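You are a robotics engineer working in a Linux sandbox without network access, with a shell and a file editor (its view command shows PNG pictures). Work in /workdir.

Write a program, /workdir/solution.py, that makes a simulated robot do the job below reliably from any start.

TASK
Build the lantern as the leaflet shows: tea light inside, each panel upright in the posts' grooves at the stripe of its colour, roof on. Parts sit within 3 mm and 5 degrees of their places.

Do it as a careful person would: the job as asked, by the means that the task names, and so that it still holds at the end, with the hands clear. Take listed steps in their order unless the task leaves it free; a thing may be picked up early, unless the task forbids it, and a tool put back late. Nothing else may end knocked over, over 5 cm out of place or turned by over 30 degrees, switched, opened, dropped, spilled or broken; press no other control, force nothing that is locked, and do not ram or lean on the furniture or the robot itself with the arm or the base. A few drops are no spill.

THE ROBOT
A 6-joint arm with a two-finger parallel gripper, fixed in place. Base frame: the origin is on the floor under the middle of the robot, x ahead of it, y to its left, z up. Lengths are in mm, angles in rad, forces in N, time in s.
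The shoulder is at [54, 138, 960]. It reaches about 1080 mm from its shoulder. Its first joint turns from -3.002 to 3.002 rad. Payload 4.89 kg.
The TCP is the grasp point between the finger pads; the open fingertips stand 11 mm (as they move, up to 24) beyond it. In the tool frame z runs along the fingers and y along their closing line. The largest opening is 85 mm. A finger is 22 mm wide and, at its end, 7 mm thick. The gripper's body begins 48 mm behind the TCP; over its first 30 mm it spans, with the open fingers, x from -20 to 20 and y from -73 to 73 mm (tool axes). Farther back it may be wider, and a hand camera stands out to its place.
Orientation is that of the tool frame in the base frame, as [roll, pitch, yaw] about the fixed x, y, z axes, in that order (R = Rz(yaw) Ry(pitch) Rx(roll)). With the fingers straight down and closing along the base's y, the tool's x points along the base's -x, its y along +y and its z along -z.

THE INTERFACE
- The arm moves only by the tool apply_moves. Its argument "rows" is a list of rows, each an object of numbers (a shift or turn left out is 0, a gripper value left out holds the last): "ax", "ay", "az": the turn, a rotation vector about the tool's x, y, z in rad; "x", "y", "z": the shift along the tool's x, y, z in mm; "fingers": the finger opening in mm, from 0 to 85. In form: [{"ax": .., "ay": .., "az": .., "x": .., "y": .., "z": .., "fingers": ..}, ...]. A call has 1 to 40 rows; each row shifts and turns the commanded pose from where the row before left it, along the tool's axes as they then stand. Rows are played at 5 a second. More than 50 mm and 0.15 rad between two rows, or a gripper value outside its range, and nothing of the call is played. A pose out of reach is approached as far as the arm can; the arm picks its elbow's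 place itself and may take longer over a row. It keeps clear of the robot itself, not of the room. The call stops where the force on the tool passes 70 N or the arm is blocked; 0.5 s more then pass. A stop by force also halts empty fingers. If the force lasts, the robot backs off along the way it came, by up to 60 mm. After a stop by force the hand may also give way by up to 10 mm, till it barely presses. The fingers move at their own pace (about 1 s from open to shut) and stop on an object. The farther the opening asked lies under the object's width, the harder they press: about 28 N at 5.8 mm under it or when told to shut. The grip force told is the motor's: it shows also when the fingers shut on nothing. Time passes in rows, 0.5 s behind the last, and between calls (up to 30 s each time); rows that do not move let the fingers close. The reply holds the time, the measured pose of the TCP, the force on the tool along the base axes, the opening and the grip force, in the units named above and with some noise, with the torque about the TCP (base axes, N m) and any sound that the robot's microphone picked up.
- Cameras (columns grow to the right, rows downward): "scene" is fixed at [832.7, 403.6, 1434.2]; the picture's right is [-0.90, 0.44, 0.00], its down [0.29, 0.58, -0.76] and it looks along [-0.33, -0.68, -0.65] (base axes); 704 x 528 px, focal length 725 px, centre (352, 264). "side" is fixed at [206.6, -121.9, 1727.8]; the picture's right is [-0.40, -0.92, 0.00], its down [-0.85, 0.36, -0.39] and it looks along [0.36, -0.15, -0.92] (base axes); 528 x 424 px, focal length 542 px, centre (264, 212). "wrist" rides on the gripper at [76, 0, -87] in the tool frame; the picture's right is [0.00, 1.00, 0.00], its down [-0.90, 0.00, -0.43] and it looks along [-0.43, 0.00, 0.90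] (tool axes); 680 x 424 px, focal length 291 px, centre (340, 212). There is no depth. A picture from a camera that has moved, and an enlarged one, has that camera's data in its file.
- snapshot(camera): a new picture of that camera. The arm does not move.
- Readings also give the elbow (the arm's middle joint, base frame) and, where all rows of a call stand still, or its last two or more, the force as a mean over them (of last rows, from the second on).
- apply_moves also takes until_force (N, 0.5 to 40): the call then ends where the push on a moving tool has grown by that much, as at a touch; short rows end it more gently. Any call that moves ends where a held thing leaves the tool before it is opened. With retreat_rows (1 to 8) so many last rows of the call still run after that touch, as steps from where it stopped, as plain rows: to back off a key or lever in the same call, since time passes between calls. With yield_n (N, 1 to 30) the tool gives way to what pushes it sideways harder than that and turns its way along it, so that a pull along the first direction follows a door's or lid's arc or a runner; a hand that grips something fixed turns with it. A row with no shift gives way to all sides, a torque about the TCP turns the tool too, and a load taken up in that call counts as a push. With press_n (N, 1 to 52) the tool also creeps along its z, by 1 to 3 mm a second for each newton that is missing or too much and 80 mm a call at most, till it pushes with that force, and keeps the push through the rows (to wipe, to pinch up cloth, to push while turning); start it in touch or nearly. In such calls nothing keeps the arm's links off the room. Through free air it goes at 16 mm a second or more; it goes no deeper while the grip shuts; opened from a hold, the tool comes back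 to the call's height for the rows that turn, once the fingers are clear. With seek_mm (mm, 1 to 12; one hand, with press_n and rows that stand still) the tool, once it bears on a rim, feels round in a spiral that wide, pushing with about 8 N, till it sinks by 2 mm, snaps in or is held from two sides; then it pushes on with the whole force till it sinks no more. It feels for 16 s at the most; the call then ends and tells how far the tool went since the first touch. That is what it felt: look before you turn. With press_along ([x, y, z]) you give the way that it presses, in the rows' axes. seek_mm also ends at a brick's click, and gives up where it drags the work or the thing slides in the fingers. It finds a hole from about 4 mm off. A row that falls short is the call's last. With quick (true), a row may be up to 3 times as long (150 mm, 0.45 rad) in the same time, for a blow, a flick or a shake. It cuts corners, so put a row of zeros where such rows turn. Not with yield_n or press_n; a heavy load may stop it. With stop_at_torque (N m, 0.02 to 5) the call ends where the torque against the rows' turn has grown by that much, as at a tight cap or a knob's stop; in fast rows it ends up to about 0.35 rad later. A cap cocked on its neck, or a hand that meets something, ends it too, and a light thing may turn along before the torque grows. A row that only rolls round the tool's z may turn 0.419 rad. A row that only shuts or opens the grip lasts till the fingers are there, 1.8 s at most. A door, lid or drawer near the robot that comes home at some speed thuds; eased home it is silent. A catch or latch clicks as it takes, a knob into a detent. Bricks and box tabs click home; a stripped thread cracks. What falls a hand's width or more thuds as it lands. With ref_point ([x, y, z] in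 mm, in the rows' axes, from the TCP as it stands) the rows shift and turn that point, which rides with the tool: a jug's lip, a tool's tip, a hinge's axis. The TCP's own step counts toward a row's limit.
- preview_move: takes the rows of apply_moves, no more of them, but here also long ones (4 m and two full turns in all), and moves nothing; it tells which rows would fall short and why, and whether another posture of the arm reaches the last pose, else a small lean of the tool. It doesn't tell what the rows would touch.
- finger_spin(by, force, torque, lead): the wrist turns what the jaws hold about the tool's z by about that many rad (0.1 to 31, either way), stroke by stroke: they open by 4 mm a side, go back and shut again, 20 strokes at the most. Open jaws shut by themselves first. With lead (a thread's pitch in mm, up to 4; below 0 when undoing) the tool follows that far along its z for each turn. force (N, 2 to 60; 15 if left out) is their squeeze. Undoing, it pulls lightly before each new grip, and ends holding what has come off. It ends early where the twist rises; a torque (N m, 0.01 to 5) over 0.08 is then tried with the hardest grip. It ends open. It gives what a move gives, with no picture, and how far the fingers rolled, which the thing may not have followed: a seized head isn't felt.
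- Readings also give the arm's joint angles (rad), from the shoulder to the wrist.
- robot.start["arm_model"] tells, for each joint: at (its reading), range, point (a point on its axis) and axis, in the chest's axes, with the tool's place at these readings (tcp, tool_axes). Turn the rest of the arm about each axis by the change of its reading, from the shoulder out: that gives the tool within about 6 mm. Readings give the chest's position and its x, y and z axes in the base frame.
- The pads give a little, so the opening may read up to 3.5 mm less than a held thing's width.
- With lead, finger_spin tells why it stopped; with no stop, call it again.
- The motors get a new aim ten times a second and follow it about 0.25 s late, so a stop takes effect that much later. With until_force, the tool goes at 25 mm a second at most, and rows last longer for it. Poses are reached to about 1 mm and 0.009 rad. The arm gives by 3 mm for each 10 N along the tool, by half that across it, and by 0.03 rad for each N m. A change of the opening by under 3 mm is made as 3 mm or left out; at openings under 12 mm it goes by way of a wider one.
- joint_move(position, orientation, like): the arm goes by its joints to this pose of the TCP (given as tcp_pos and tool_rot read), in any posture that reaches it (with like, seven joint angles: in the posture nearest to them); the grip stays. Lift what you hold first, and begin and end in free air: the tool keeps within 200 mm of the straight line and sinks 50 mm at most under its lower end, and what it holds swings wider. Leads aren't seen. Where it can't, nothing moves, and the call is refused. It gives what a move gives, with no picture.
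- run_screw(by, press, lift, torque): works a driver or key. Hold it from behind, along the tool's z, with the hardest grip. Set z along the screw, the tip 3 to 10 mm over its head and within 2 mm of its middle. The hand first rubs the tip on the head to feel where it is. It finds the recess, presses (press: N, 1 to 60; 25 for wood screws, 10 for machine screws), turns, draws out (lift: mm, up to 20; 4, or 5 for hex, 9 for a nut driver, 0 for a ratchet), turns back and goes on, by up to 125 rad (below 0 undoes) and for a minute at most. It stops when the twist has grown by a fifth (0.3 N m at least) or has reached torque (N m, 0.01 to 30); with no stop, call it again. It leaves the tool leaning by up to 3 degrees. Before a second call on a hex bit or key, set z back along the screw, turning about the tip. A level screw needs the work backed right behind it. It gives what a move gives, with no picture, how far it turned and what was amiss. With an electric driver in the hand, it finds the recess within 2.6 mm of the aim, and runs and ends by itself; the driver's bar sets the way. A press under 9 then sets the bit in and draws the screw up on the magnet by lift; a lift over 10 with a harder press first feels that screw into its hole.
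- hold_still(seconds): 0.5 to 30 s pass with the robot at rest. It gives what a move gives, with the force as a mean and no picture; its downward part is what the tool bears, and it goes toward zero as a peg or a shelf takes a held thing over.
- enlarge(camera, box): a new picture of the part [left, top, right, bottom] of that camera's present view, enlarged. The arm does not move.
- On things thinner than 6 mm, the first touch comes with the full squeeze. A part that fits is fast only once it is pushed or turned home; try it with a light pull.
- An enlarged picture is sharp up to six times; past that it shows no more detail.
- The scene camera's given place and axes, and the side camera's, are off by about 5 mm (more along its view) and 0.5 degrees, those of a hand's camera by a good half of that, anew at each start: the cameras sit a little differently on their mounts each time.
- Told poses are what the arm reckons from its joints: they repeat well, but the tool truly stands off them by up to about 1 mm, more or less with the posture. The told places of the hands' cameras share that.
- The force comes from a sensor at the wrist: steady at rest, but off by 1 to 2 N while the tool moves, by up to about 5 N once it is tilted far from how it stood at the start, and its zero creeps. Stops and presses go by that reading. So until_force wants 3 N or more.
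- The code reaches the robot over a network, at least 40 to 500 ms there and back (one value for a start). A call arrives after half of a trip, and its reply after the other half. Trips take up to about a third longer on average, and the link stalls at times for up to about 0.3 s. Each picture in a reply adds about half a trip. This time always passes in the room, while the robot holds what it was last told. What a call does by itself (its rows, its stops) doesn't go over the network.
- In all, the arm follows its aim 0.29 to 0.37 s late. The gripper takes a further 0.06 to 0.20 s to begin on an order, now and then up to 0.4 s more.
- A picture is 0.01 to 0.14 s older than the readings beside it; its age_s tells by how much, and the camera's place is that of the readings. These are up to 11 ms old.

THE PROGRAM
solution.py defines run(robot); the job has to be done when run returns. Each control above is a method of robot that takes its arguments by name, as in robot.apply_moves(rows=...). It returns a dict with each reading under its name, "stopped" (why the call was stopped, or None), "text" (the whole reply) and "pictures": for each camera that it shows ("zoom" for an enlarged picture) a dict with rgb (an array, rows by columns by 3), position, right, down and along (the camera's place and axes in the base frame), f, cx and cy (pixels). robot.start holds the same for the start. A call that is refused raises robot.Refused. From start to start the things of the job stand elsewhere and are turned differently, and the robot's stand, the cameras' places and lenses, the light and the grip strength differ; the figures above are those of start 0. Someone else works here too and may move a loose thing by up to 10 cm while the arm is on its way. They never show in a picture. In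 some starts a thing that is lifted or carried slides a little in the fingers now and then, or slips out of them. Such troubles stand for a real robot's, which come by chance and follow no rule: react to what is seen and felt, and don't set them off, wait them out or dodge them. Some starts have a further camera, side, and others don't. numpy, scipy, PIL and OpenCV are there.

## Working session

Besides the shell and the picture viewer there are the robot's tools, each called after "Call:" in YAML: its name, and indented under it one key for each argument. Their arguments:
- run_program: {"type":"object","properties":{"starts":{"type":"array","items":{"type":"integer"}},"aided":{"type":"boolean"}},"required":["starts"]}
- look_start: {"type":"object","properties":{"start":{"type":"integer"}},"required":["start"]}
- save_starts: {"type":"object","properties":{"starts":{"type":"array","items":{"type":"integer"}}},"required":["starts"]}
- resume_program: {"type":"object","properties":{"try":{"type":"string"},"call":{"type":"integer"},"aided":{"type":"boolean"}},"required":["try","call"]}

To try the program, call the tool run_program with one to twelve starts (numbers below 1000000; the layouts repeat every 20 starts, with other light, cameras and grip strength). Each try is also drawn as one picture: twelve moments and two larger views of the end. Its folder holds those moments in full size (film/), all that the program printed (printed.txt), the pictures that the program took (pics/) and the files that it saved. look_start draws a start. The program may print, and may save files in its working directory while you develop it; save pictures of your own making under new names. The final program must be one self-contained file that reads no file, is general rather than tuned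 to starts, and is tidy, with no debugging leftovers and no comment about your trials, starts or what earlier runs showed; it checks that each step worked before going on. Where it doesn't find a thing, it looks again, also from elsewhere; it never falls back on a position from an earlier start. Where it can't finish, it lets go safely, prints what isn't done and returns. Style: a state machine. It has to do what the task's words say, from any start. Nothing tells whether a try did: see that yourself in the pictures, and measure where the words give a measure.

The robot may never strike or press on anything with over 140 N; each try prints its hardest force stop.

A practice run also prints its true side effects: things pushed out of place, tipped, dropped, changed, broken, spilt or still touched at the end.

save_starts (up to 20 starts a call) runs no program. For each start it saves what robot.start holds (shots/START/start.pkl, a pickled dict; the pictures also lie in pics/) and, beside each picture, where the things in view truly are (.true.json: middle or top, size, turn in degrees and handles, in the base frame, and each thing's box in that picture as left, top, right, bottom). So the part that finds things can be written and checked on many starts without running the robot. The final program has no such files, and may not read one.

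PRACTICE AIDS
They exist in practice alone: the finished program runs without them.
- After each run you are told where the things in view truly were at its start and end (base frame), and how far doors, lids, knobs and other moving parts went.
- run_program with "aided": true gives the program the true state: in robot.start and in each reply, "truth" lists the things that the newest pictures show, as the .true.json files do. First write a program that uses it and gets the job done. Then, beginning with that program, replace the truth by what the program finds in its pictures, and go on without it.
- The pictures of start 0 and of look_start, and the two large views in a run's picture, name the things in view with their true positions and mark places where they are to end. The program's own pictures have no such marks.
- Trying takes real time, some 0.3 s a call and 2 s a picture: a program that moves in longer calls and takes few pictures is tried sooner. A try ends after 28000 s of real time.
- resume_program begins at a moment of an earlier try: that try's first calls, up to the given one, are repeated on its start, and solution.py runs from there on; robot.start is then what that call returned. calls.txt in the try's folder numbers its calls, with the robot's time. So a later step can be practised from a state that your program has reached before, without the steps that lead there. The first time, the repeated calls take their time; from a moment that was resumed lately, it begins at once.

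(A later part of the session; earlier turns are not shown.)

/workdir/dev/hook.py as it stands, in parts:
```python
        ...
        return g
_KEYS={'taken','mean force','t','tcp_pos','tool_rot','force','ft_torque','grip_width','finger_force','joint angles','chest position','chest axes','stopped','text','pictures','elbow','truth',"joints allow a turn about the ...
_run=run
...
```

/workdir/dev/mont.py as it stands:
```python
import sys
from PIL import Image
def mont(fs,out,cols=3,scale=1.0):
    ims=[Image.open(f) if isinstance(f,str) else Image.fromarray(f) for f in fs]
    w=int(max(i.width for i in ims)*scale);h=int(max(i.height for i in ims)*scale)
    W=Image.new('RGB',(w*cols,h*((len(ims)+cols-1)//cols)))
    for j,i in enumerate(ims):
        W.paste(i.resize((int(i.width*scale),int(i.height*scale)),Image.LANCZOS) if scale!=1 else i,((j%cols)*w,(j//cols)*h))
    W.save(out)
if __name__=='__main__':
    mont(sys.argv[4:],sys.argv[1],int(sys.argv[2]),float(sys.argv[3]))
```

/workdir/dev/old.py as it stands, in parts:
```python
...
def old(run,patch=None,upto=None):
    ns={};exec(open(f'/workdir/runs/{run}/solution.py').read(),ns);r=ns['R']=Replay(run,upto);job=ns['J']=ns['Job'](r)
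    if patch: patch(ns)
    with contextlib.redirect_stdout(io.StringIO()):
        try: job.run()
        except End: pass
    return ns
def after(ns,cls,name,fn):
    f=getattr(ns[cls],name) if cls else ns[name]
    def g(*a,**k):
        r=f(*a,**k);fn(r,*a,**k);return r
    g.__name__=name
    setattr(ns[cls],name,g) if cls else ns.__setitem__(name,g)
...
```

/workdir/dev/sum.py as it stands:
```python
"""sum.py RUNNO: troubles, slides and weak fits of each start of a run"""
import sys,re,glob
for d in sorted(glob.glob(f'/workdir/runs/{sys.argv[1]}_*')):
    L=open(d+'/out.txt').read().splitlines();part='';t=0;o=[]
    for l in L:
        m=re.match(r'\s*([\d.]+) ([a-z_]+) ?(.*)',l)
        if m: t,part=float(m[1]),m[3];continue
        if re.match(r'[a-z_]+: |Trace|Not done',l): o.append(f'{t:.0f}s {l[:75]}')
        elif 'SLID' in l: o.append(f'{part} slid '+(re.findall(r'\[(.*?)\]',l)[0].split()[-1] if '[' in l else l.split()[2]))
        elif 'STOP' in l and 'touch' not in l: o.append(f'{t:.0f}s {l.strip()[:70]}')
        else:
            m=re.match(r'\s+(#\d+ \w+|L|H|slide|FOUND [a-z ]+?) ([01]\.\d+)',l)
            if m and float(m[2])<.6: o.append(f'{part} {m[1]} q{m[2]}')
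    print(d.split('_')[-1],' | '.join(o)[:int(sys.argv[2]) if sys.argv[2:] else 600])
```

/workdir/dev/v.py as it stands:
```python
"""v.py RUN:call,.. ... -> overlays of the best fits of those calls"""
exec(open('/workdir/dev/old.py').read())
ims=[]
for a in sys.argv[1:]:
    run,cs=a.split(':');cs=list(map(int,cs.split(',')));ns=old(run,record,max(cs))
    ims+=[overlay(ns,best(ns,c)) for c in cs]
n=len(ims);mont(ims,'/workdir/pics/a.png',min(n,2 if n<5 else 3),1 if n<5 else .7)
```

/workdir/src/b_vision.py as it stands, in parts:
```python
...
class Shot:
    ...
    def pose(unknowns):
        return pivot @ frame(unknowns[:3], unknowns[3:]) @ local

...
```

Call:
run_program:
  starts: [48,49,50,51,52,53,54,55,56,57,58,59]

```text
start 48: the program ran to its end; ended at 390 s after 271 calls; force stops 0; side effects: none; picture: runs/031_start48/film.png
truly, at the start (base frame, mm): lantern base middle [466.0, -332.0, 747.0], turned 0.0 degrees; grooved post middle [634.0, -109.0, 806.0], turned -127.0 degrees; grooved post middle [713.0, -169.0, 806.0], turned -127.0 degrees; grooved post middle [673.0, -139.0, 806.0], turned 53.0 degrees; grooved post middle [753.0, -199.0, 806.0], turned -37.0 degrees; heart panel middle [621.0, -212.0, 798.0], turned -127.0 degrees; tree panel middle [685.0, -261.0, 798.0], turned -127.0 degrees; star panel middle [590.0, -188.0, 798.0], turned -127.0 degrees; house panel middle [653.0, -237.0, 798.0], turned -127.0 degrees; battery tea light middle [304.0, -379.0, 753.0], turned -59.0 degrees; lantern roof middle [425.0, -574.0, 761.0], turned 160.0 degrees; pincushion top middle [742.0, 14.0, 754.0], turned 45.0 degrees; china thimble middle [799.0, 71.0, 747.0], turned -135.0 degrees
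truly, at the end (base frame, mm): lantern base middle [466.0, -332.0, 747.0], turned 0.0 degrees; grooved post middle [511.0, -376.0, 806.0], turned 90.0 degrees; grooved post middle [511.0, -286.0, 806.0], turned -180.0 degrees; grooved post middle [421.0, -377.0, 806.0], turned 1.0 degrees; grooved post middle [421.0, -287.0, 806.0], turned -90.0 degrees; heart panel middle [466.0, -377.0, 814.0], turned -180.0 degrees; tree panel middle [511.0, -331.0, 814.0], turned 90.0 degrees; star panel middle [466.0, -287.0, 814.0], turned -179.0 degrees; house panel middle [421.0, -332.0, 814.0], turned 90.0 degrees; battery tea light middle [466.0, -332.0, 771.0], turned -33.0 degrees; lantern roof middle [465.0, -331.0, 887.0], turned -180.0 degrees; parts holder middle [656.0, -202.0, 748.0], turned -127.0 degrees
The lantern is built.

start 49: the program ran to its end; ended at 364 s after 247 calls; force stops 0; side effects: none; picture: runs/031_start49/film.png
truly, at the start (base frame, mm): lantern base middle [529.0, -278.0, 747.0], turned -57.0 degrees; grooved post middle [786.0, -56.0, 806.0], turned -131.0 degrees; grooved post middle [862.0, -122.0, 806.0], turned -131.0 degrees; grooved post middle [824.0, -89.0, 806.0], turned 49.0 degrees; grooved post middle [900.0, -154.0, 806.0], turned -41.0 degrees; heart panel middle [768.0, -159.0, 798.0], turned -131.0 degrees; tree panel middle [828.0, -212.0, 798.0], turned -131.0 degrees; star panel middle [737.0, -133.0, 798.0], turned -131.0 degrees; house panel middle [798.0, -185.0, 798.0], turned -131.0 degrees; battery tea light middle [401.0, -372.0, 753.0], turned -17.0 degrees; lantern roof middle [648.0, -398.0, 761.0], turned 117.0 degrees; parts holder middle [803.0, -152.0, 748.0], turned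 -131.0 degrees; pink long strip middle [362.0, -536.0, 744.0], turned -134.0 degrees
truly, at the end (base frame, mm): lantern base middle [530.0, -278.0, 747.0], turned -57.0 degrees; grooved post middle [592.0, -291.0, 806.0], turned 123.0 degrees; grooved post middle [543.0, -215.0, 806.0], turned -147.0 degrees; grooved post middle [516.0, -340.0, 806.0], turned 34.0 degrees; grooved post middle [468.0, -264.0, 806.0], turned -57.0 degrees; heart panel middle [492.0, -302.0, 814.0], turned 122.0 degrees; tree panel middle [553.0, -315.0, 814.0], turned -147.0 degrees; star panel middle [568.0, -253.0, 814.0], turned 122.0 degrees; house panel middle [506.0, -240.0, 814.0], turned -147.0 degrees; battery tea light middle [530.0, -277.0, 771.0], turned -13.0 degrees; lantern roof middle [529.0, -278.0, 887.0], turned 123.0 degrees; parts holder middle [801.0, -150.0, 748.0], turned -132.0 degrees; pink long strip middle [362.0, -536.0, 744.0], turned -134.0 degrees; teal short strip middle [416.0, -566.0, 744.0], turned -136.0 degrees
The lantern is built.

start 50: the program ran to its end; ended at 341 s after 252 calls; force stops 0; side effects: none; picture: runs/031_start50/film.png
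truly, at the start (base frame, mm): lantern base middle [605.0, -250.0, 747.0], turned -133.0 degrees; grooved post middle [756.0, -19.0, 806.0], turned -118.0 degrees; grooved post middle [844.0, -66.0, 806.0], turned -118.0 degrees; grooved post middle [800.0, -42.0, 806.0], turned 62.0 degrees; grooved post middle [888.0, -90.0, 806.0], turned -28.0 degrees; heart panel middle [760.0, -123.0, 798.0], turned -118.0 degrees; tree panel middle [831.0, -161.0, 798.0], turned -118.0 degrees; star panel middle [725.0, -104.0, 798.0], turned -118.0 degrees; house panel middle [796.0, -142.0, 798.0], turned -118.0 degrees; battery tea light middle [336.0, -271.0, 753.0], turned 55.0 degrees; lantern roof middle [518.0, -454.0, 761.0], turned -128.0 degrees; parts holder middle [793.0, -108.0, 748.0], turned -118.0 degrees; pincushion top middle [813.0, 156.0, 754.0], turned 45.0 degrees; upper tier middle [923.0, 88.0, 747.0], turned -135.0 degrees; china thimble middle [870.0, 212.0, 747.0], turned -135.0 degrees
truly, at the end (base frame, mm): lantern base middle [605.0, -249.0, 747.0], turned -133.0 degrees; grooved post middle [669.0, -247.0, 806.0], turned 137.0 degrees; grooved post middle [603.0, -186.0, 806.0], turned -133.0 degrees; grooved post middle [608.0, -313.0, 806.0], turned 47.0 degrees; grooved post middle [542.0, -252.0, 806.0], turned -43.0 degrees; heart panel middle [573.0, -218.0, 814.0], turned -133.0 degrees; tree panel middle [575.0, -282.0, 814.0], turned 137.0 degrees; star panel middle [638.0, -280.0, 814.0], turned -133.0 degrees; house panel middle [636.0, -216.0, 814.0], turned 137.0 degrees; lantern roof middle [606.0, -250.0, 887.0], turned -133.0 degrees; lantern leaflet middle [892.0, -336.0, 868.0], turned -136.0 degrees; parts holder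 middle [792.0, -107.0, 748.0], turned -118.0 degrees
The lantern is built.

start 51: the program ran to its end; ended at 337 s after 237 calls; force stops 0; side effects: none; picture: runs/031_start51/film.png
truly, at the start (base frame, mm): lantern base middle [600.0, -276.0, 747.0], turned -97.0 degrees; grooved post middle [795.0, -35.0, 806.0], turned -137.0 degrees; grooved post middle [864.0, -108.0, 806.0], turned -137.0 degrees; grooved post middle [830.0, -72.0, 806.0], turned 43.0 degrees; grooved post middle [898.0, -145.0, 806.0], turned -47.0 degrees; heart panel middle [766.0, -136.0, 798.0], turned -137.0 degrees; tree panel middle [821.0, -194.0, 798.0], turned -137.0 degrees; star panel middle [739.0, -106.0, 798.0], turned -137.0 degrees; house panel middle [794.0, -165.0, 798.0], turned -137.0 degrees; battery tea light middle [438.0, -452.0, 753.0], turned 48.0 degrees; lantern roof middle [586.0, -509.0, 761.0], turned -126.0 degrees; parts holder middle [802.0, -132.0, 748.0], turned -137.0 degrees; pincushion top middle [849.0, 120.0, 754.0], turned 45.0 degrees
truly, at the end (base frame, mm): lantern base middle [600.0, -276.0, 747.0], turned -97.0 degrees; grooved post middle [651.0, -237.0, 806.0], turned 173.0 degrees; grooved post middle [561.0, -226.0, 806.0], turned -97.0 degrees; grooved post middle [639.0, -326.0, 806.0], turned 83.0 degrees; grooved post middle [550.0, -315.0, 806.0], turned -7.0 degrees; heart panel middle [556.0, -270.0, 814.0], turned 82.0 degrees; tree panel middle [594.0, -320.0, 814.0], turned 173.0 degrees; star panel middle [645.0, -281.0, 814.0], turned 82.0 degrees; house panel middle [606.0, -231.0, 814.0], turned 173.0 degrees; battery tea light middle [600.0, -277.0, 771.0], turned 71.0 degrees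; lantern roof middle [601.0, -276.0, 887.0], turned -97.0 degrees; parts holder middle [802.0, -131.0, 748.0], turned -137.0 degrees; lantern leaflet middle [929.0, -367.0, 868.0], turned -124.0 degrees
The lantern is built.

start 52: the program ran to its end; ended at 359 s after 237 calls; force stops 0; side effects: none; picture: runs/031_start52/film.png
truly, at the start (base frame, mm): lantern base middle [634.0, -380.0, 747.0], turned 168.0 degrees; grooved post middle [776.0, -102.0, 806.0], turned -138.0 degrees; grooved post middle [843.0, -176.0, 806.0], turned -138.0 degrees; grooved post middle [810.0, -139.0, 806.0], turned 42.0 degrees; grooved post middle [876.0, -214.0, 806.0], turned -48.0 degrees; heart panel middle [744.0, -201.0, 798.0], turned -138.0 degrees; tree panel middle [797.0, -261.0, 798.0], turned -138.0 degrees; star panel middle [718.0, -171.0, 798.0], turned -138.0 degrees; house panel middle [771.0, -231.0, 798.0], turned -138.0 degrees; battery tea light middle [445.0, -418.0, 753.0], turned 80.0 degrees; lantern roof middle [665.0, -658.0, 761.0], turned -154.0 degrees; orange strip middle [296.0, -503.0, 744.0], turned -134.0 degrees; blue short strip middle [330.0, -554.0, 744.0], turned -133.0 degrees; pink long strip middle [397.0, -571.0, 744.0], turned -134.0 degrees; teal short strip middle [452.0, -602.0, 744.0], turned -136.0 degrees; white square middle [397.0, -656.0, 744.0], turned -138.0 degrees
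truly, at the end (base frame, mm): lantern base middle [634.0, -380.0, 747.0], turned 168.0 degrees; grooved post middle [687.0, -345.0, 806.0], turned 168.0 degrees; grooved post middle [599.0, -327.0, 806.0], turned -102.0 degrees; grooved post middle [669.0, -433.0, 806.0], turned 78.0 degrees; grooved post middle [581.0, -415.0, 806.0], turned -12.0 degrees; heart panel middle [643.0, -336.0, 814.0], turned 168.0 degrees; tree panel middle [590.0, -371.0, 814.0], turned 79.0 degrees; star panel middle [625.0, -424.0, 814.0], turned 168.0 degrees; house panel middle [679.0, -389.0, 814.0], turned 78.0 degrees; battery tea light middle [634.0, -380.0, 771.0], turned 96.0 degrees; lantern roof middle [633.0, -380.0, 887.0], turned -102.0 degrees; parts holder middle [780.0, -198.0, 748.0], turned -139.0 degrees; lantern leaflet middle [982.0, -435.0, 868.0], turned -126.0 degrees; teal short strip middle [452.0, -602.0, 744.0], turned -136.0 degrees; pink long strip middle [397.0, -571.0, 744.0], turned -134.0 degrees
The lantern is built.

start 53: the program ran to its end; ended at 318 s after 237 calls; force stops 0; side effects: none; picture: runs/031_start53/film.png
truly, at the start (base frame, mm): lantern base middle [668.0, -345.0, 747.0], turned -144.0 degrees; grooved post middle [830.0, -23.0, 806.0], turned -148.0 degrees; grooved post middle [883.0, -107.0, 806.0], turned -148.0 degrees; grooved post middle [857.0, -65.0, 806.0], turned 32.0 degrees; grooved post middle [910.0, -150.0, 806.0], turned -58.0 degrees; heart panel middle [782.0, -115.0, 798.0], turned -148.0 degrees; tree panel middle [825.0, -183.0, 798.0], turned -148.0 degrees; star panel middle [761.0, -82.0, 798.0], turned -148.0 degrees; house panel middle [804.0, -149.0, 798.0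], turned -148.0 degrees; battery tea light middle [491.0, -324.0, 753.0], turned 108.0 degrees; lantern roof middle [552.0, -537.0, 761.0], turned 153.0 degrees; parts holder middle [819.0, -118.0, 748.0], turned -148.0 degrees; pink long strip middle [362.0, -536.0, 744.0], turned -134.0 degrees; orange strip middle [260.0, -468.0, 744.0], turned -134.0 degrees; teal short strip middle [416.0, -566.0, 744.0], turned -136.0 degrees
truly, at the end (base frame, mm): lantern base middle [668.0, -345.0, 747.0], turned -144.0 degrees; grooved post middle [730.0, -356.0, 806.0], turned 126.0 degrees; grooved post middle [678.0, -283.0, 806.0], turned -145.0 degrees; grooved post middle [657.0, -408.0, 806.0], turned 35.0 degrees; grooved post middle [605.0, -334.0, 806.0], turned -54.0 degrees; heart panel middle [642.0, -309.0, 814.0], turned -145.0 degrees; tree panel middle [631.0, -371.0, 814.0], turned 125.0 degrees; star panel middle [694.0, -382.0, 814.0], turned -144.0 degrees; house panel middle [704.0, -319.0, 814.0], turned 126.0 degrees; battery tea light middle [668.0, -345.0, 771.0], turned 114.0 degrees; lantern roof middle [668.0, -345.0, 887.0], turned -144.0 degrees; lantern leaflet middle [942.0, -416.0, 868.0], turned -135.0 degrees; parts holder middle [818.0, -118.0, 748.0], turned -148.0 degrees
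The lantern is built.

start 54: the program ran to its end; ended at 339 s after 244 calls; force stops 0; side effects: none; picture: runs/031_start54/film.png
truly, at the start (base frame, mm): lantern base middle [589.0, -270.0, 747.0], turned -132.0 degrees; grooved post middle [836.0, -82.0, 806.0], turned -159.0 degrees; grooved post middle [871.0, -176.0, 806.0], turned -159.0 degrees; grooved post middle [854.0, -129.0, 806.0], turned 21.0 degrees; grooved post middle [889.0, -222.0, 806.0], turned -69.0 degrees; heart panel middle [771.0, -164.0, 798.0], turned -159.0 degrees; tree panel middle [799.0, -239.0, 798.0], turned -159.0 degrees; star panel middle [756.0, -127.0, 798.0], turned -159.0 degrees; house panel middle [785.0, -201.0, 798.0], turned -159.0 degrees; battery tea light middle [484.0, -211.0, 753.0], turned -43.0 degrees; lantern roof middle [508.0, -569.0, 761.0], turned 57.0 degrees; orange strip middle [225.0, -503.0, 744.0], turned -134.0 degrees; pink long strip middle [327.0, -571.0, 744.0], turned -134.0 degrees; blue short strip middle [259.0, -554.0, 744.0], turned -133.0 degrees; teal short strip middle [381.0, -602.0, 744.0], turned -136.0 degrees; white square middle [327.0, -656.0, 744.0], turned -138.0 degrees
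truly, at the end (base frame, mm): lantern base middle [589.0, -270.0, 747.0], turned -132.0 degrees; grooved post middle [653.0, -266.0, 806.0], turned 138.0 degrees; grooved post middle [586.0, -206.0, 806.0], turned -132.0 degrees; grooved post middle [592.0, -333.0, 806.0], turned 48.0 degrees; grooved post middle [526.0, -273.0, 806.0], turned -41.0 degrees; heart panel middle [556.0, -239.0, 814.0], turned -132.0 degrees; tree panel middle [559.0, -303.0, 814.0], turned 138.0 degrees; star panel middle [623.0, -300.0, 814.0], turned 48.0 degrees; house panel middle [619.0, -236.0, 814.0], turned 138.0 degrees; battery tea light middle [588.0, -270.0, 771.0], turned -52.0 degrees; lantern roof middle [589.0, -269.0, 887.0], turned 138.0 degrees; parts holder middle [805.0, -172.0, 748.0], turned -159.0 degrees; lantern leaflet middle [855.0, -533.0, 868.0], turned -131.0 degrees
The lantern is built.

start 55: the program ran to its end; ended at 338 s after 251 calls; force stops 0; side effects: none; picture: runs/031_start55/film.png
truly, at the start (base frame, mm): lantern base middle [565.0, -312.0, 747.0], turned -53.0 degrees; grooved post middle [669.0, 34.0, 806.0], turned -104.0 degrees; grooved post middle [766.0, 10.0, 806.0], turned -104.0 degrees; grooved post middle [717.0, 22.0, 806.0], turned 76.0 degrees; grooved post middle [814.0, -3.0, 806.0], turned -14.0 degrees; heart panel middle [699.0, -66.0, 798.0], turned -104.0 degrees; tree panel middle [776.0, -86.0, 798.0], turned -104.0 degrees; star panel middle [660.0, -57.0, 798.0], turned -104.0 degrees; house panel middle [737.0, -76.0, 798.0], turned -104.0 degrees; battery tea light middle [411.0, -120.0, 753.0], turned 173.0 degrees; lantern roof middle [504.0, -465.0, 761.0], turned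 139.0 degrees; parts holder middle [727.0, -43.0, 748.0], turned -104.0 degrees; pincushion top middle [778.0, 191.0, 754.0], turned 45.0 degrees; upper tier middle [887.0, 124.0, 747.0], turned -135.0 degrees; china thimble middle [834.0, 247.0, 747.0], turned -135.0 degrees
truly, at the end (base frame, mm): lantern base middle [565.0, -312.0, 747.0], turned -53.0 degrees; grooved post middle [628.0, -321.0, 806.0], turned 127.0 degrees; grooved post middle [574.0, -248.0, 806.0], turned -143.0 degrees; grooved post middle [556.0, -375.0, 806.0], turned 38.0 degrees; grooved post middle [502.0, -303.0, 806.0], turned -53.0 degrees; heart panel middle [529.0, -338.0, 814.0], turned -53.0 degrees; tree panel middle [592.0, -348.0, 814.0], turned 37.0 degrees; star panel middle [600.0, -284.0, 814.0], turned -53.0 degrees; house panel middle [538.0, -275.0, 814.0], turned 37.0 degrees; battery tea light middle [564.0, -311.0, 771.0], turned 151.0 degrees; lantern roof middle [566.0, -311.0, 887.0], turned 127.0 degrees; lantern leaflet middle [866.0, -355.0, 868.0], turned -132.0 degrees; teal short strip middle [346.0, -496.0, 744.0], turned -136.0 degrees; parts holder middle [727.0, -43.0, 748.0], turned -104.0 degrees; pink long strip middle [291.0, -465.0, 744.0], turned -134.0 degrees
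The lantern is built.

start 56: the program ran to its end; ended at 398 s after 240 calls; force stops 0; side effects: none; picture: runs/031_start56/film.png
truly, at the start (base frame, mm): lantern base middle [444.0, -311.0, 747.0], turned -125.0 degrees; grooved post middle [658.0, -51.0, 806.0], turned -143.0 degrees; grooved post middle [717.0, -131.0, 806.0], turned -143.0 degrees; grooved post middle [688.0, -91.0, 806.0], turned 37.0 degrees; grooved post middle [747.0, -171.0, 806.0], turned -53.0 degrees; heart panel middle [617.0, -147.0, 798.0], turned -143.0 degrees; tree panel middle [665.0, -211.0, 798.0], turned -143.0 degrees; star panel middle [593.0, -115.0, 798.0], turned -143.0 degrees; house panel middle [641.0, -179.0, 798.0], turned -143.0 degrees; battery tea light middle [235.0, -510.0, 753.0], turned 141.0 degrees; lantern roof middle [491.0, -597.0, 761.0], turned 58.0 degrees; pincushion top middle [742.0, 14.0, 754.0], turned 45.0 degrees; china thimble middle [799.0, 71.0, 747.0], turned -135.0 degrees; parts holder middle [653.0, -147.0, 748.0], turned -143.0 degrees
truly, at the end (base frame, mm): lantern base middle [444.0, -311.0, 747.0], turned -125.0 degrees; grooved post middle [507.0, -300.0, 806.0], turned 145.0 degrees; grooved post middle [433.0, -248.0, 806.0], turned -124.0 degrees; grooved post middle [455.0, -374.0, 806.0], turned 55.0 degrees; grooved post middle [382.0, -322.0, 806.0], turned -35.0 degrees; heart panel middle [408.0, -285.0, 814.0], turned 55.0 degrees; tree panel middle [419.0, -347.0, 814.0], turned 145.0 degrees; star panel middle [481.0, -337.0, 814.0], turned 55.0 degrees; house panel middle [470.0, -274.0, 814.0], turned 145.0 degrees; battery tea light middle [445.0, -311.0, 771.0], turned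 167.0 degrees; lantern roof middle [445.0, -311.0, 887.0], turned 55.0 degrees; parts holder middle [653.0, -147.0, 748.0], turned -144.0 degrees
The lantern is built.

start 57: the program ran to its end; ended at 397 s after 246 calls; force stops 0; side effects: none; picture: runs/031_start57/film.png
truly, at the start (base frame, mm): lantern base middle [406.0, 272.0, 747.0], turned 163.0 degrees; grooved post middle [438.0, 532.0, 806.0], turned -88.0 degrees; grooved post middle [538.0, 536.0, 806.0], turned -88.0 degrees; grooved post middle [488.0, 534.0, 806.0], turned 92.0 degrees; grooved post middle [588.0, 538.0, 806.0], turned 2.0 degrees; heart panel middle [495.0, 444.0, 798.0], turned -88.0 degrees; tree panel middle [575.0, 447.0, 798.0], turned -88.0 degrees; star panel middle [455.0, 442.0, 798.0], turned -88.0 degrees; house panel middle [535.0, 446.0, 798.0], turned -88.0 degrees; battery tea light middle [326.0, 124.0, 753.0], turned 14.0 degrees; lantern roof middle [586.0, 133.0, 761.0], turned -84.0 degrees; pincushion top middle [365.0, 685.0, 754.0], turned 90.0 degrees; china thimble middle [365.0, 765.0, 747.0], turned -90.0 degrees; parts holder middle [515.0, 474.0, 748.0], turned -88.0 degrees
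truly, at the end (base frame, mm): lantern base middle [406.0, 272.0, 747.0], turned 163.0 degrees; grooved post middle [462.0, 302.0, 806.0], turned 163.0 degrees; grooved post middle [376.0, 328.0, 806.0], turned -107.0 degrees; grooved post middle [436.0, 215.0, 806.0], turned 73.0 degrees; grooved post middle [349.0, 242.0, 806.0], turned -17.0 degrees; heart panel middle [419.0, 315.0, 814.0], turned 163.0 degrees; tree panel middle [363.0, 285.0, 814.0], turned -107.0 degrees; star panel middle [393.0, 229.0, 814.0], turned 163.0 degrees; house panel middle [449.0, 258.0, 814.0], turned -107.0 degrees; battery tea light middle [406.0, 271.0, 771.0], turned 26.0 degrees; lantern roof middle [406.0, 272.0, 887.0], turned -107.0 degrees; parts holder middle [513.0, 474.0, 748.0], turned -88.0 degrees
The lantern is built.

start 58: the program ran to its end; ended at 407 s after 237 calls; force stops 0; side effects: none; picture: runs/031_start58/film.png
truly, at the start (base frame, mm): lantern base middle [508.0, -272.0, 747.0], turned -73.0 degrees; grooved post middle [726.0, -13.0, 806.0], turned -151.0 degrees; grooved post middle [774.0, -100.0, 806.0], turned -151.0 degrees; grooved post middle [750.0, -56.0, 806.0], turned 29.0 degrees; grooved post middle [799.0, -144.0, 806.0], turned -61.0 degrees; heart panel middle [673.0, -103.0, 798.0], turned -151.0 degrees; tree panel middle [712.0, -173.0, 798.0], turned -151.0 degrees; star panel middle [653.0, -68.0, 798.0], turned -151.0 degrees; house panel middle [692.0, -138.0, 798.0], turned -151.0 degrees; battery tea light middle [296.0, -271.0, 753.0], turned -133.0 degrees; lantern roof middle [406.0, -460.0, 761.0], turned -109.0 degrees; pincushion top middle [707.0, 120.0, 754.0], turned 45.0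 degrees; parts holder middle [709.0, -108.0, 748.0], turned -151.0 degrees; china thimble middle [764.0, 177.0, 747.0], turned -135.0 degrees; upper tier middle [817.0, 53.0, 747.0], turned -135.0 degrees; brass thumb nut middle [866.0, -53.0, 758.0], turned -135.0 degrees
truly, at the end (base frame, mm): lantern base middle [508.0, -272.0, 747.0], turned -73.0 degrees; grooved post middle [564.0, -303.0, 806.0], turned 106.0 degrees; grooved post middle [539.0, -216.0, 806.0], turned -163.0 degrees; grooved post middle [477.0, -328.0, 806.0], turned 17.0 degrees; grooved post middle [452.0, -242.0, 806.0], turned -73.0 degrees; heart panel middle [465.0, -284.0, 814.0], turned 106.0 degrees; tree panel middle [520.0, -316.0, 814.0], turned -164.0 degrees; star panel middle [551.0, -260.0, 814.0], turned 106.0 degrees; house panel middle [496.0, -229.0, 814.0], turned -164.0 degrees; battery tea light middle [507.0, -272.0, 771.0], turned -116.0 degrees; lantern roof middle [508.0, -272.0, 887.0], turned -74.0 degrees; lantern leaflet middle [764.0, -426.0, 868.0], turned -140.0 degrees; parts holder middle [709.0, -108.0, 748.0], turned -151.0 degrees
The lantern is built.

start 59: the program ran to its end; ended at 374 s after 237 calls; force stops 0; side effects: none; picture: runs/031_start59/film.png
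truly, at the start (base frame, mm): lantern base middle [500.0, -305.0, 747.0], turned -11.0 degrees; grooved post middle [698.0, -11.0, 806.0], turned -140.0 degrees; grooved post middle [762.0, -88.0, 806.0], turned -140.0 degrees; grooved post middle [730.0, -49.0, 806.0], turned 40.0 degrees; grooved post middle [794.0, -126.0, 806.0], turned -50.0 degrees; heart panel middle [663.0, -109.0, 798.0], turned -140.0 degrees; tree panel middle [714.0, -171.0, 798.0], turned -140.0 degrees; star panel middle [638.0, -78.0, 798.0], turned -140.0 degrees; house panel middle [689.0, -140.0, 798.0], turned -140.0 degrees; battery tea light middle [409.0, -400.0, 753.0], turned -135.0 degrees; lantern roof middle [488.0, -604.0, 761.0], turned 124.0 degrees; lantern leaflet middle [775.0, -438.0, 868.0], turned -139.0 degrees; parts holder middle [699.0, -107.0, 748.0], turned -140.0 degrees; teal short strip middle [310.0, -531.0, 744.0], turned -136.0 degrees; pink long strip middle [256.0, -501.0, 744.0], turned -134.0 degrees
truly, at the end (base frame, mm): lantern base middle [500.0, -305.0, 747.0], turned -11.0 degrees; grooved post middle [553.0, -270.0, 806.0], turned 169.0 degrees; grooved post middle [464.0, -253.0, 806.0], turned -102.0 degrees; grooved post middle [536.0, -358.0, 806.0], turned 79.0 degrees; grooved post middle [447.0, -341.0, 806.0], turned -11.0 degrees; heart panel middle [491.0, -350.0, 814.0], turned 169.0 degrees; tree panel middle [544.0, -314.0, 814.0], turned 79.0 degrees; star panel middle [509.0, -261.0, 814.0], turned 169.0 degrees; house panel middle [456.0, -297.0, 814.0], turned 79.0 degrees; battery tea light middle [501.0, -306.0, 771.0], turned -87.0 degrees; lantern roof middle [500.0, -305.0, 887.0], turned 169.0 degrees;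 lantern leaflet middle [775.0, -438.0, 868.0], turned -139.0 degrees; parts holder middle [699.0, -107.0, 748.0], turned -140.0 degrees; teal short strip middle [310.0, -531.0, 744.0], turned -136.0 degrees; pink long strip middle [256.0, -501.0, 744.0], turned -134.0 degrees
The lantern is built.
```

```bash
cd /workdir; mkdir -p bak/src031 && cp src/*.py bak/src031/ && python3 dev/sum.py 031 900
```

```text
start48 tea light #30 part q0.0 | tea light #32 part q0.0 | tea light #34 part q0.0 | 35s approach: the tea light is not where it was | 54s [45] STOP stopped in row 5: the held thing left the tool [0.1, 0.0, 0. | 54s grasp: the tea light does not come free | tea light #49 check q0.0 | tea light #51 check q0.0 | tea light #53 check q0.0 | 64s inspect: the tea light does not sit in its place | tea light slid 4.9 | post slid 3.5 | yellow panel slid 7.5 | blue panel H q0.54 | green panel slid 6.3
start49 blue panel slid 11.4
start50 
start51 
start52 post slid 2.8 | post slid 25.4 | yellow panel slid 4.4 | blue panel slid 18.9 | blue panel slid 4.8
start53 blue panel #148 part q0.57
start54 blue panel slid 4.3
start55 
start56 blue panel #148 part q0.52
start57 blue panel slid 12.5 | 378s insert: the roof does not go in
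start58 
start59 
```

```bash
cd /workdir && sed -n 1,45p runs/031_start48/out.txt; echo ....; tail -32 runs/031_start57/out.txt; grep -A1 "inspect tea" runs/031_start50/out.txt
```

```text
   0.0 find_base 
   5.0 calibrate 
  24.9 survey 
   FOUND holder 0.76 [ 657. -204.  736.] -127
   H 0.76 [0.3 0.2]
  35.1 choose 
  35.1 approach tea light
   FOUND tea light 0.92 [ 305. -380.  736.] 0
   #30 part 0.0 [-12.    5.8   0. ] [ 0.  0. -0.]
   #32 part 0.0 [-4.7  4.4  0. ] [ 0.  0. -0.]
   #34 part 0.0 [-12.4  10.3   0. ] [ 0.  0. -0.]
approach: the tea light is not where it was
  45.3 recover tea light
  45.3 approach tea light
   FOUND tea light 0.93 [ 279. -426.  736.] 0
   #41 part 0.88 [0.2 0.2 0. ] [0. 0. 0.]
  54.2 grasp tea light
   [45] STOP stopped in row 5: the held thing left the tool [0.1, 0.0, 0.1] 33.2
grasp: the tea light does not come free
  62.2 recover tea light
  63.8 inspect tea light
   L 0.99 [-0.   0.1] 1
   #49 check 0.0 [ 3.5 -0.  -3.2] [-2. -1.  0.]
   #51 check 0.0 [ 3.4 -1.9 -3.2] [-9. -3. -0.]
   #53 check 0.0 [ 3.4  1.9 -3.4] [-1.  1. -0.]
inspect: the tea light does not sit in its place
  70.9 recover tea light
  70.9 approach tea light
   FOUND tea light 0.88 [ 282. -427.  736.] 0
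   #62 part 0.93 [-0.   0.2 -0. ] [12.  9.  0.]
  79.8 grasp tea light
  87.9 withdraw tea light
  89.4 carry tea light
  91.9 lower tea light
   #69 held 0.87 [ 0.1 -0.1  4.9] [ -0. -18.  -0.] SLID
   L 0.98 [-0.2 -0.1] 2
  95.2 enter tea light
   slide 0.88 0.2 
   L 0.98 [0.1 0.2] 3
  96.9 insert tea light
   in [-0.5  1.   3.9] [ 1. -0.  1.] [1.8, 0.1, 1.1]
  98.0 release tea light
  99.6 inspect tea light
   L 0.95 [-0.1  0.1] 2
   #80 check 0.83 [-0.1  0.4  0.6] [-3. -7.  0.]
....
 351.1 choose green panel
 351.1 approach roof
   FOUND roof 0.98 [586. 134. 735.] 6
   #221 part 0.99 [-0.7  0.3  0. ] [0. 0. 0.]
 359.9 grasp roof
   w 24.0 33.7
 368.3 carry roof
 371.4 lower roof
   #227 held 0.88 [ 0.2 -0.1 -0.7] [-0. -1. -2.] 
   L 0.87 [-0. -0.] 2
 375.6 enter roof
   slide 0.87 -0.0 
 377.6 insert roof
   [233] STOP stopped in row 5: touch [-1.0, 0.6, 1.0] 23.5
insert: the roof does not go in
 379.4 recover roof
 379.4 withdraw roof
 381.4 carry roof
 383.1 lower roof
   #236 held 0.88 [ 0.8 -0.1 -0.2] [ -9. -63. -61.] 
   L 0.86 [ 0.2 -0.1] 2
 387.1 enter roof
   slide 0.91 0.0 
 389.1 insert roof
   [242] STOP stopped in row 4: touch [-0.8, -0.7, -0.6] 23.5
   in [ 0.2 -0.4  0.9] [-1.  2.  5.] [-0.8, -0.7, -0.6]
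 390.9 release roof
 392.6 inspect roof
   #245 check 0.99 [ 0.2 -0.5  0.6] [ 0. -0.  4.]
 394.5 choose roof
 394.5 finish 
The lantern is built.
  66.8 inspect tea light
   #61 check 0.77 [ 0.4  0.1 -0. ] [ 0. -0. -0.]
```

View /workdir/runs/031_start48/film.png

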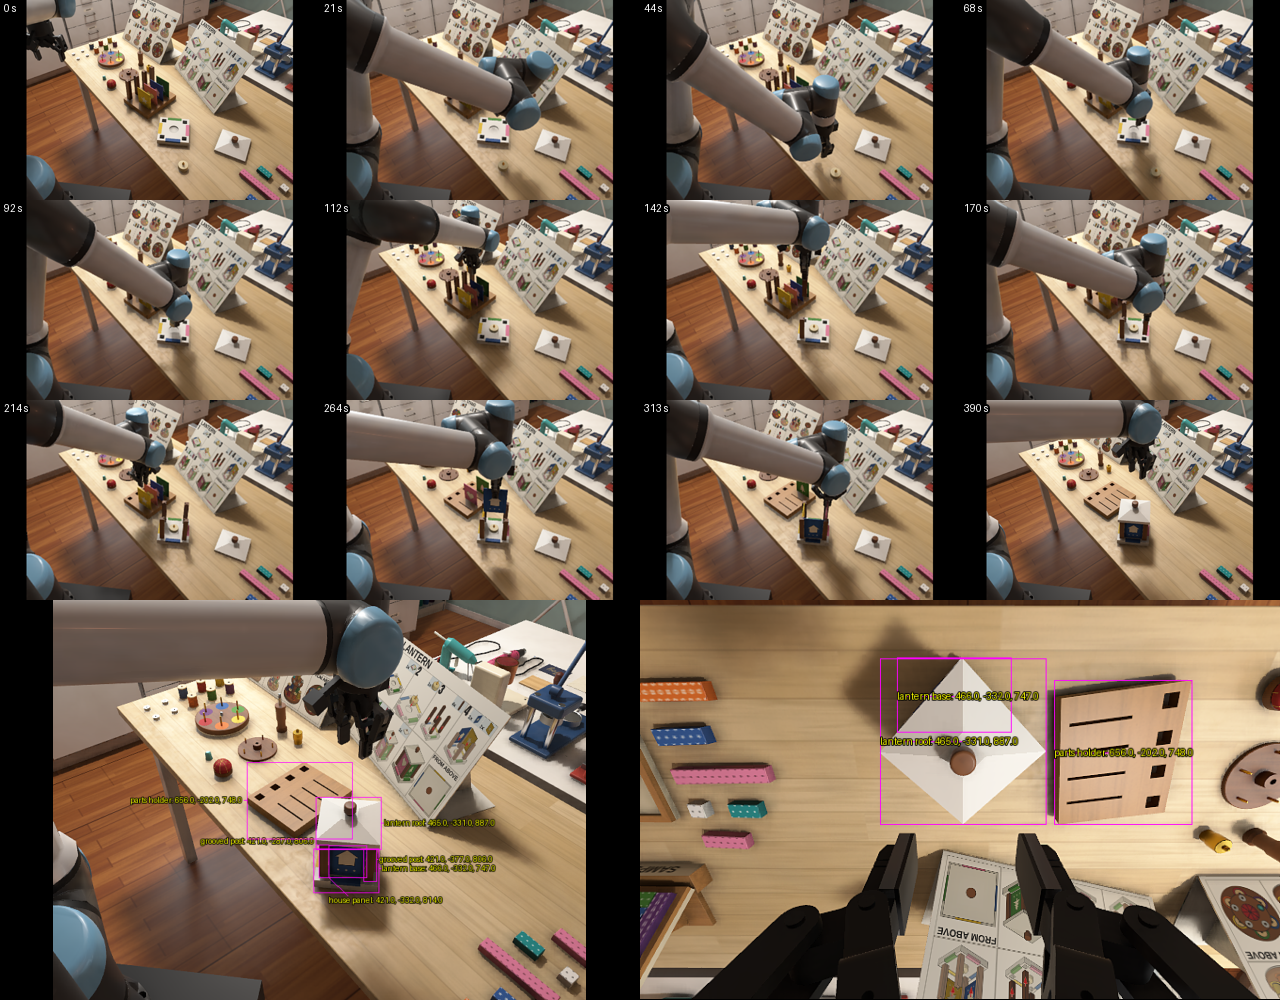

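```bash
cd /workdir && cat > dev/r1.py <<'EOF'
exec(open('/workdir/dev/old.py').read())
for run in sys.argv[1:]:
    def patch(ns):
        def f(r,arm,*goals,force,pace=5):
            J=ns['J']
            if J.part and J.part.name=='roof' and J.held is not None and ns['gap'](arm.pose@J.held,J.target)[0]<30:
                d=ns['inverse'](J.target)@arm.pose@J.held
                print(run,ns['R'].n,r,ns['origin'](d).round(1),(1000*ns['turn_of'](d)).round(),arm.reading['force'],arm.reading['ft_torque'],arm.reading['text'].split('\n')[0][:200] if not r else '',file=sys.stderr)
        after(ns,'Arm','feel',f)
    old(run,patch)
EOF
python3 dev/r1.py 031_start57 031_start56; python3 dev/v.py 031_start53:148 031_start56:148 031_start57:227,236
```

```text
031_start57 230 True [ 0.3 -0.1 21.9] [ 1. -4.  0.] [-0.7, -0.1, -1.4] [0.0, -0.07, 0.01] 
031_start57 232 True [ 0.1 -0.  12.1] [ 0. -2. -2.] [-1.2, -0.2, -1.5] [0.01, -0.16, -0.01] 
031_start57 233 False [-0.2 -0.5  5. ] [-1. -2. -7.] [-1.0, 0.6, 1.0] [0.02, -0.21, -0.11] t: 379.4
031_start57 234 True [-0.1 -0.4 17.2] [ 1. -4. -2.] [-0.4, 0.2, -1.9] [-0.04, -0.03, -0.02] 
031_start57 239 True [-0.4  0.3 21.8] [-0.  3.  5.] [-0.9, 0.0, -1.3] [-0.02, -0.12, 0.02] 
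031_start57 241 True [-0.7  0.5 11.8] [-1.  2.  5.] [-1.2, 0.1, -1.2] [-0.01, -0.16, 0.0] 
031_start57 242 False [ 0.2 -0.4  0.9] [-1.  2.  5.] [-0.8, -0.7, -0.6] [0.08, -0.13, -0.01] t: 390.9
031_start56 233 True [ 0.3 -0.6 22.4] [ 3. -1. -5.] [0.4, -0.2, 0.0] [0.01, 0.04, 0.02] 
031_start56 235 True [-0.1 -0.4 12.5] [ 0.  1. -4.] [0.3, -0.1, 0.4] [-0.01, 0.04, 0.0] 
031_start56 236 False [-0.  -0.7  0.8] [-2.  3. -4.] [0.1, 0.4, 1.3] [-0.06, 0.02, 0.01] t: 392.5
```

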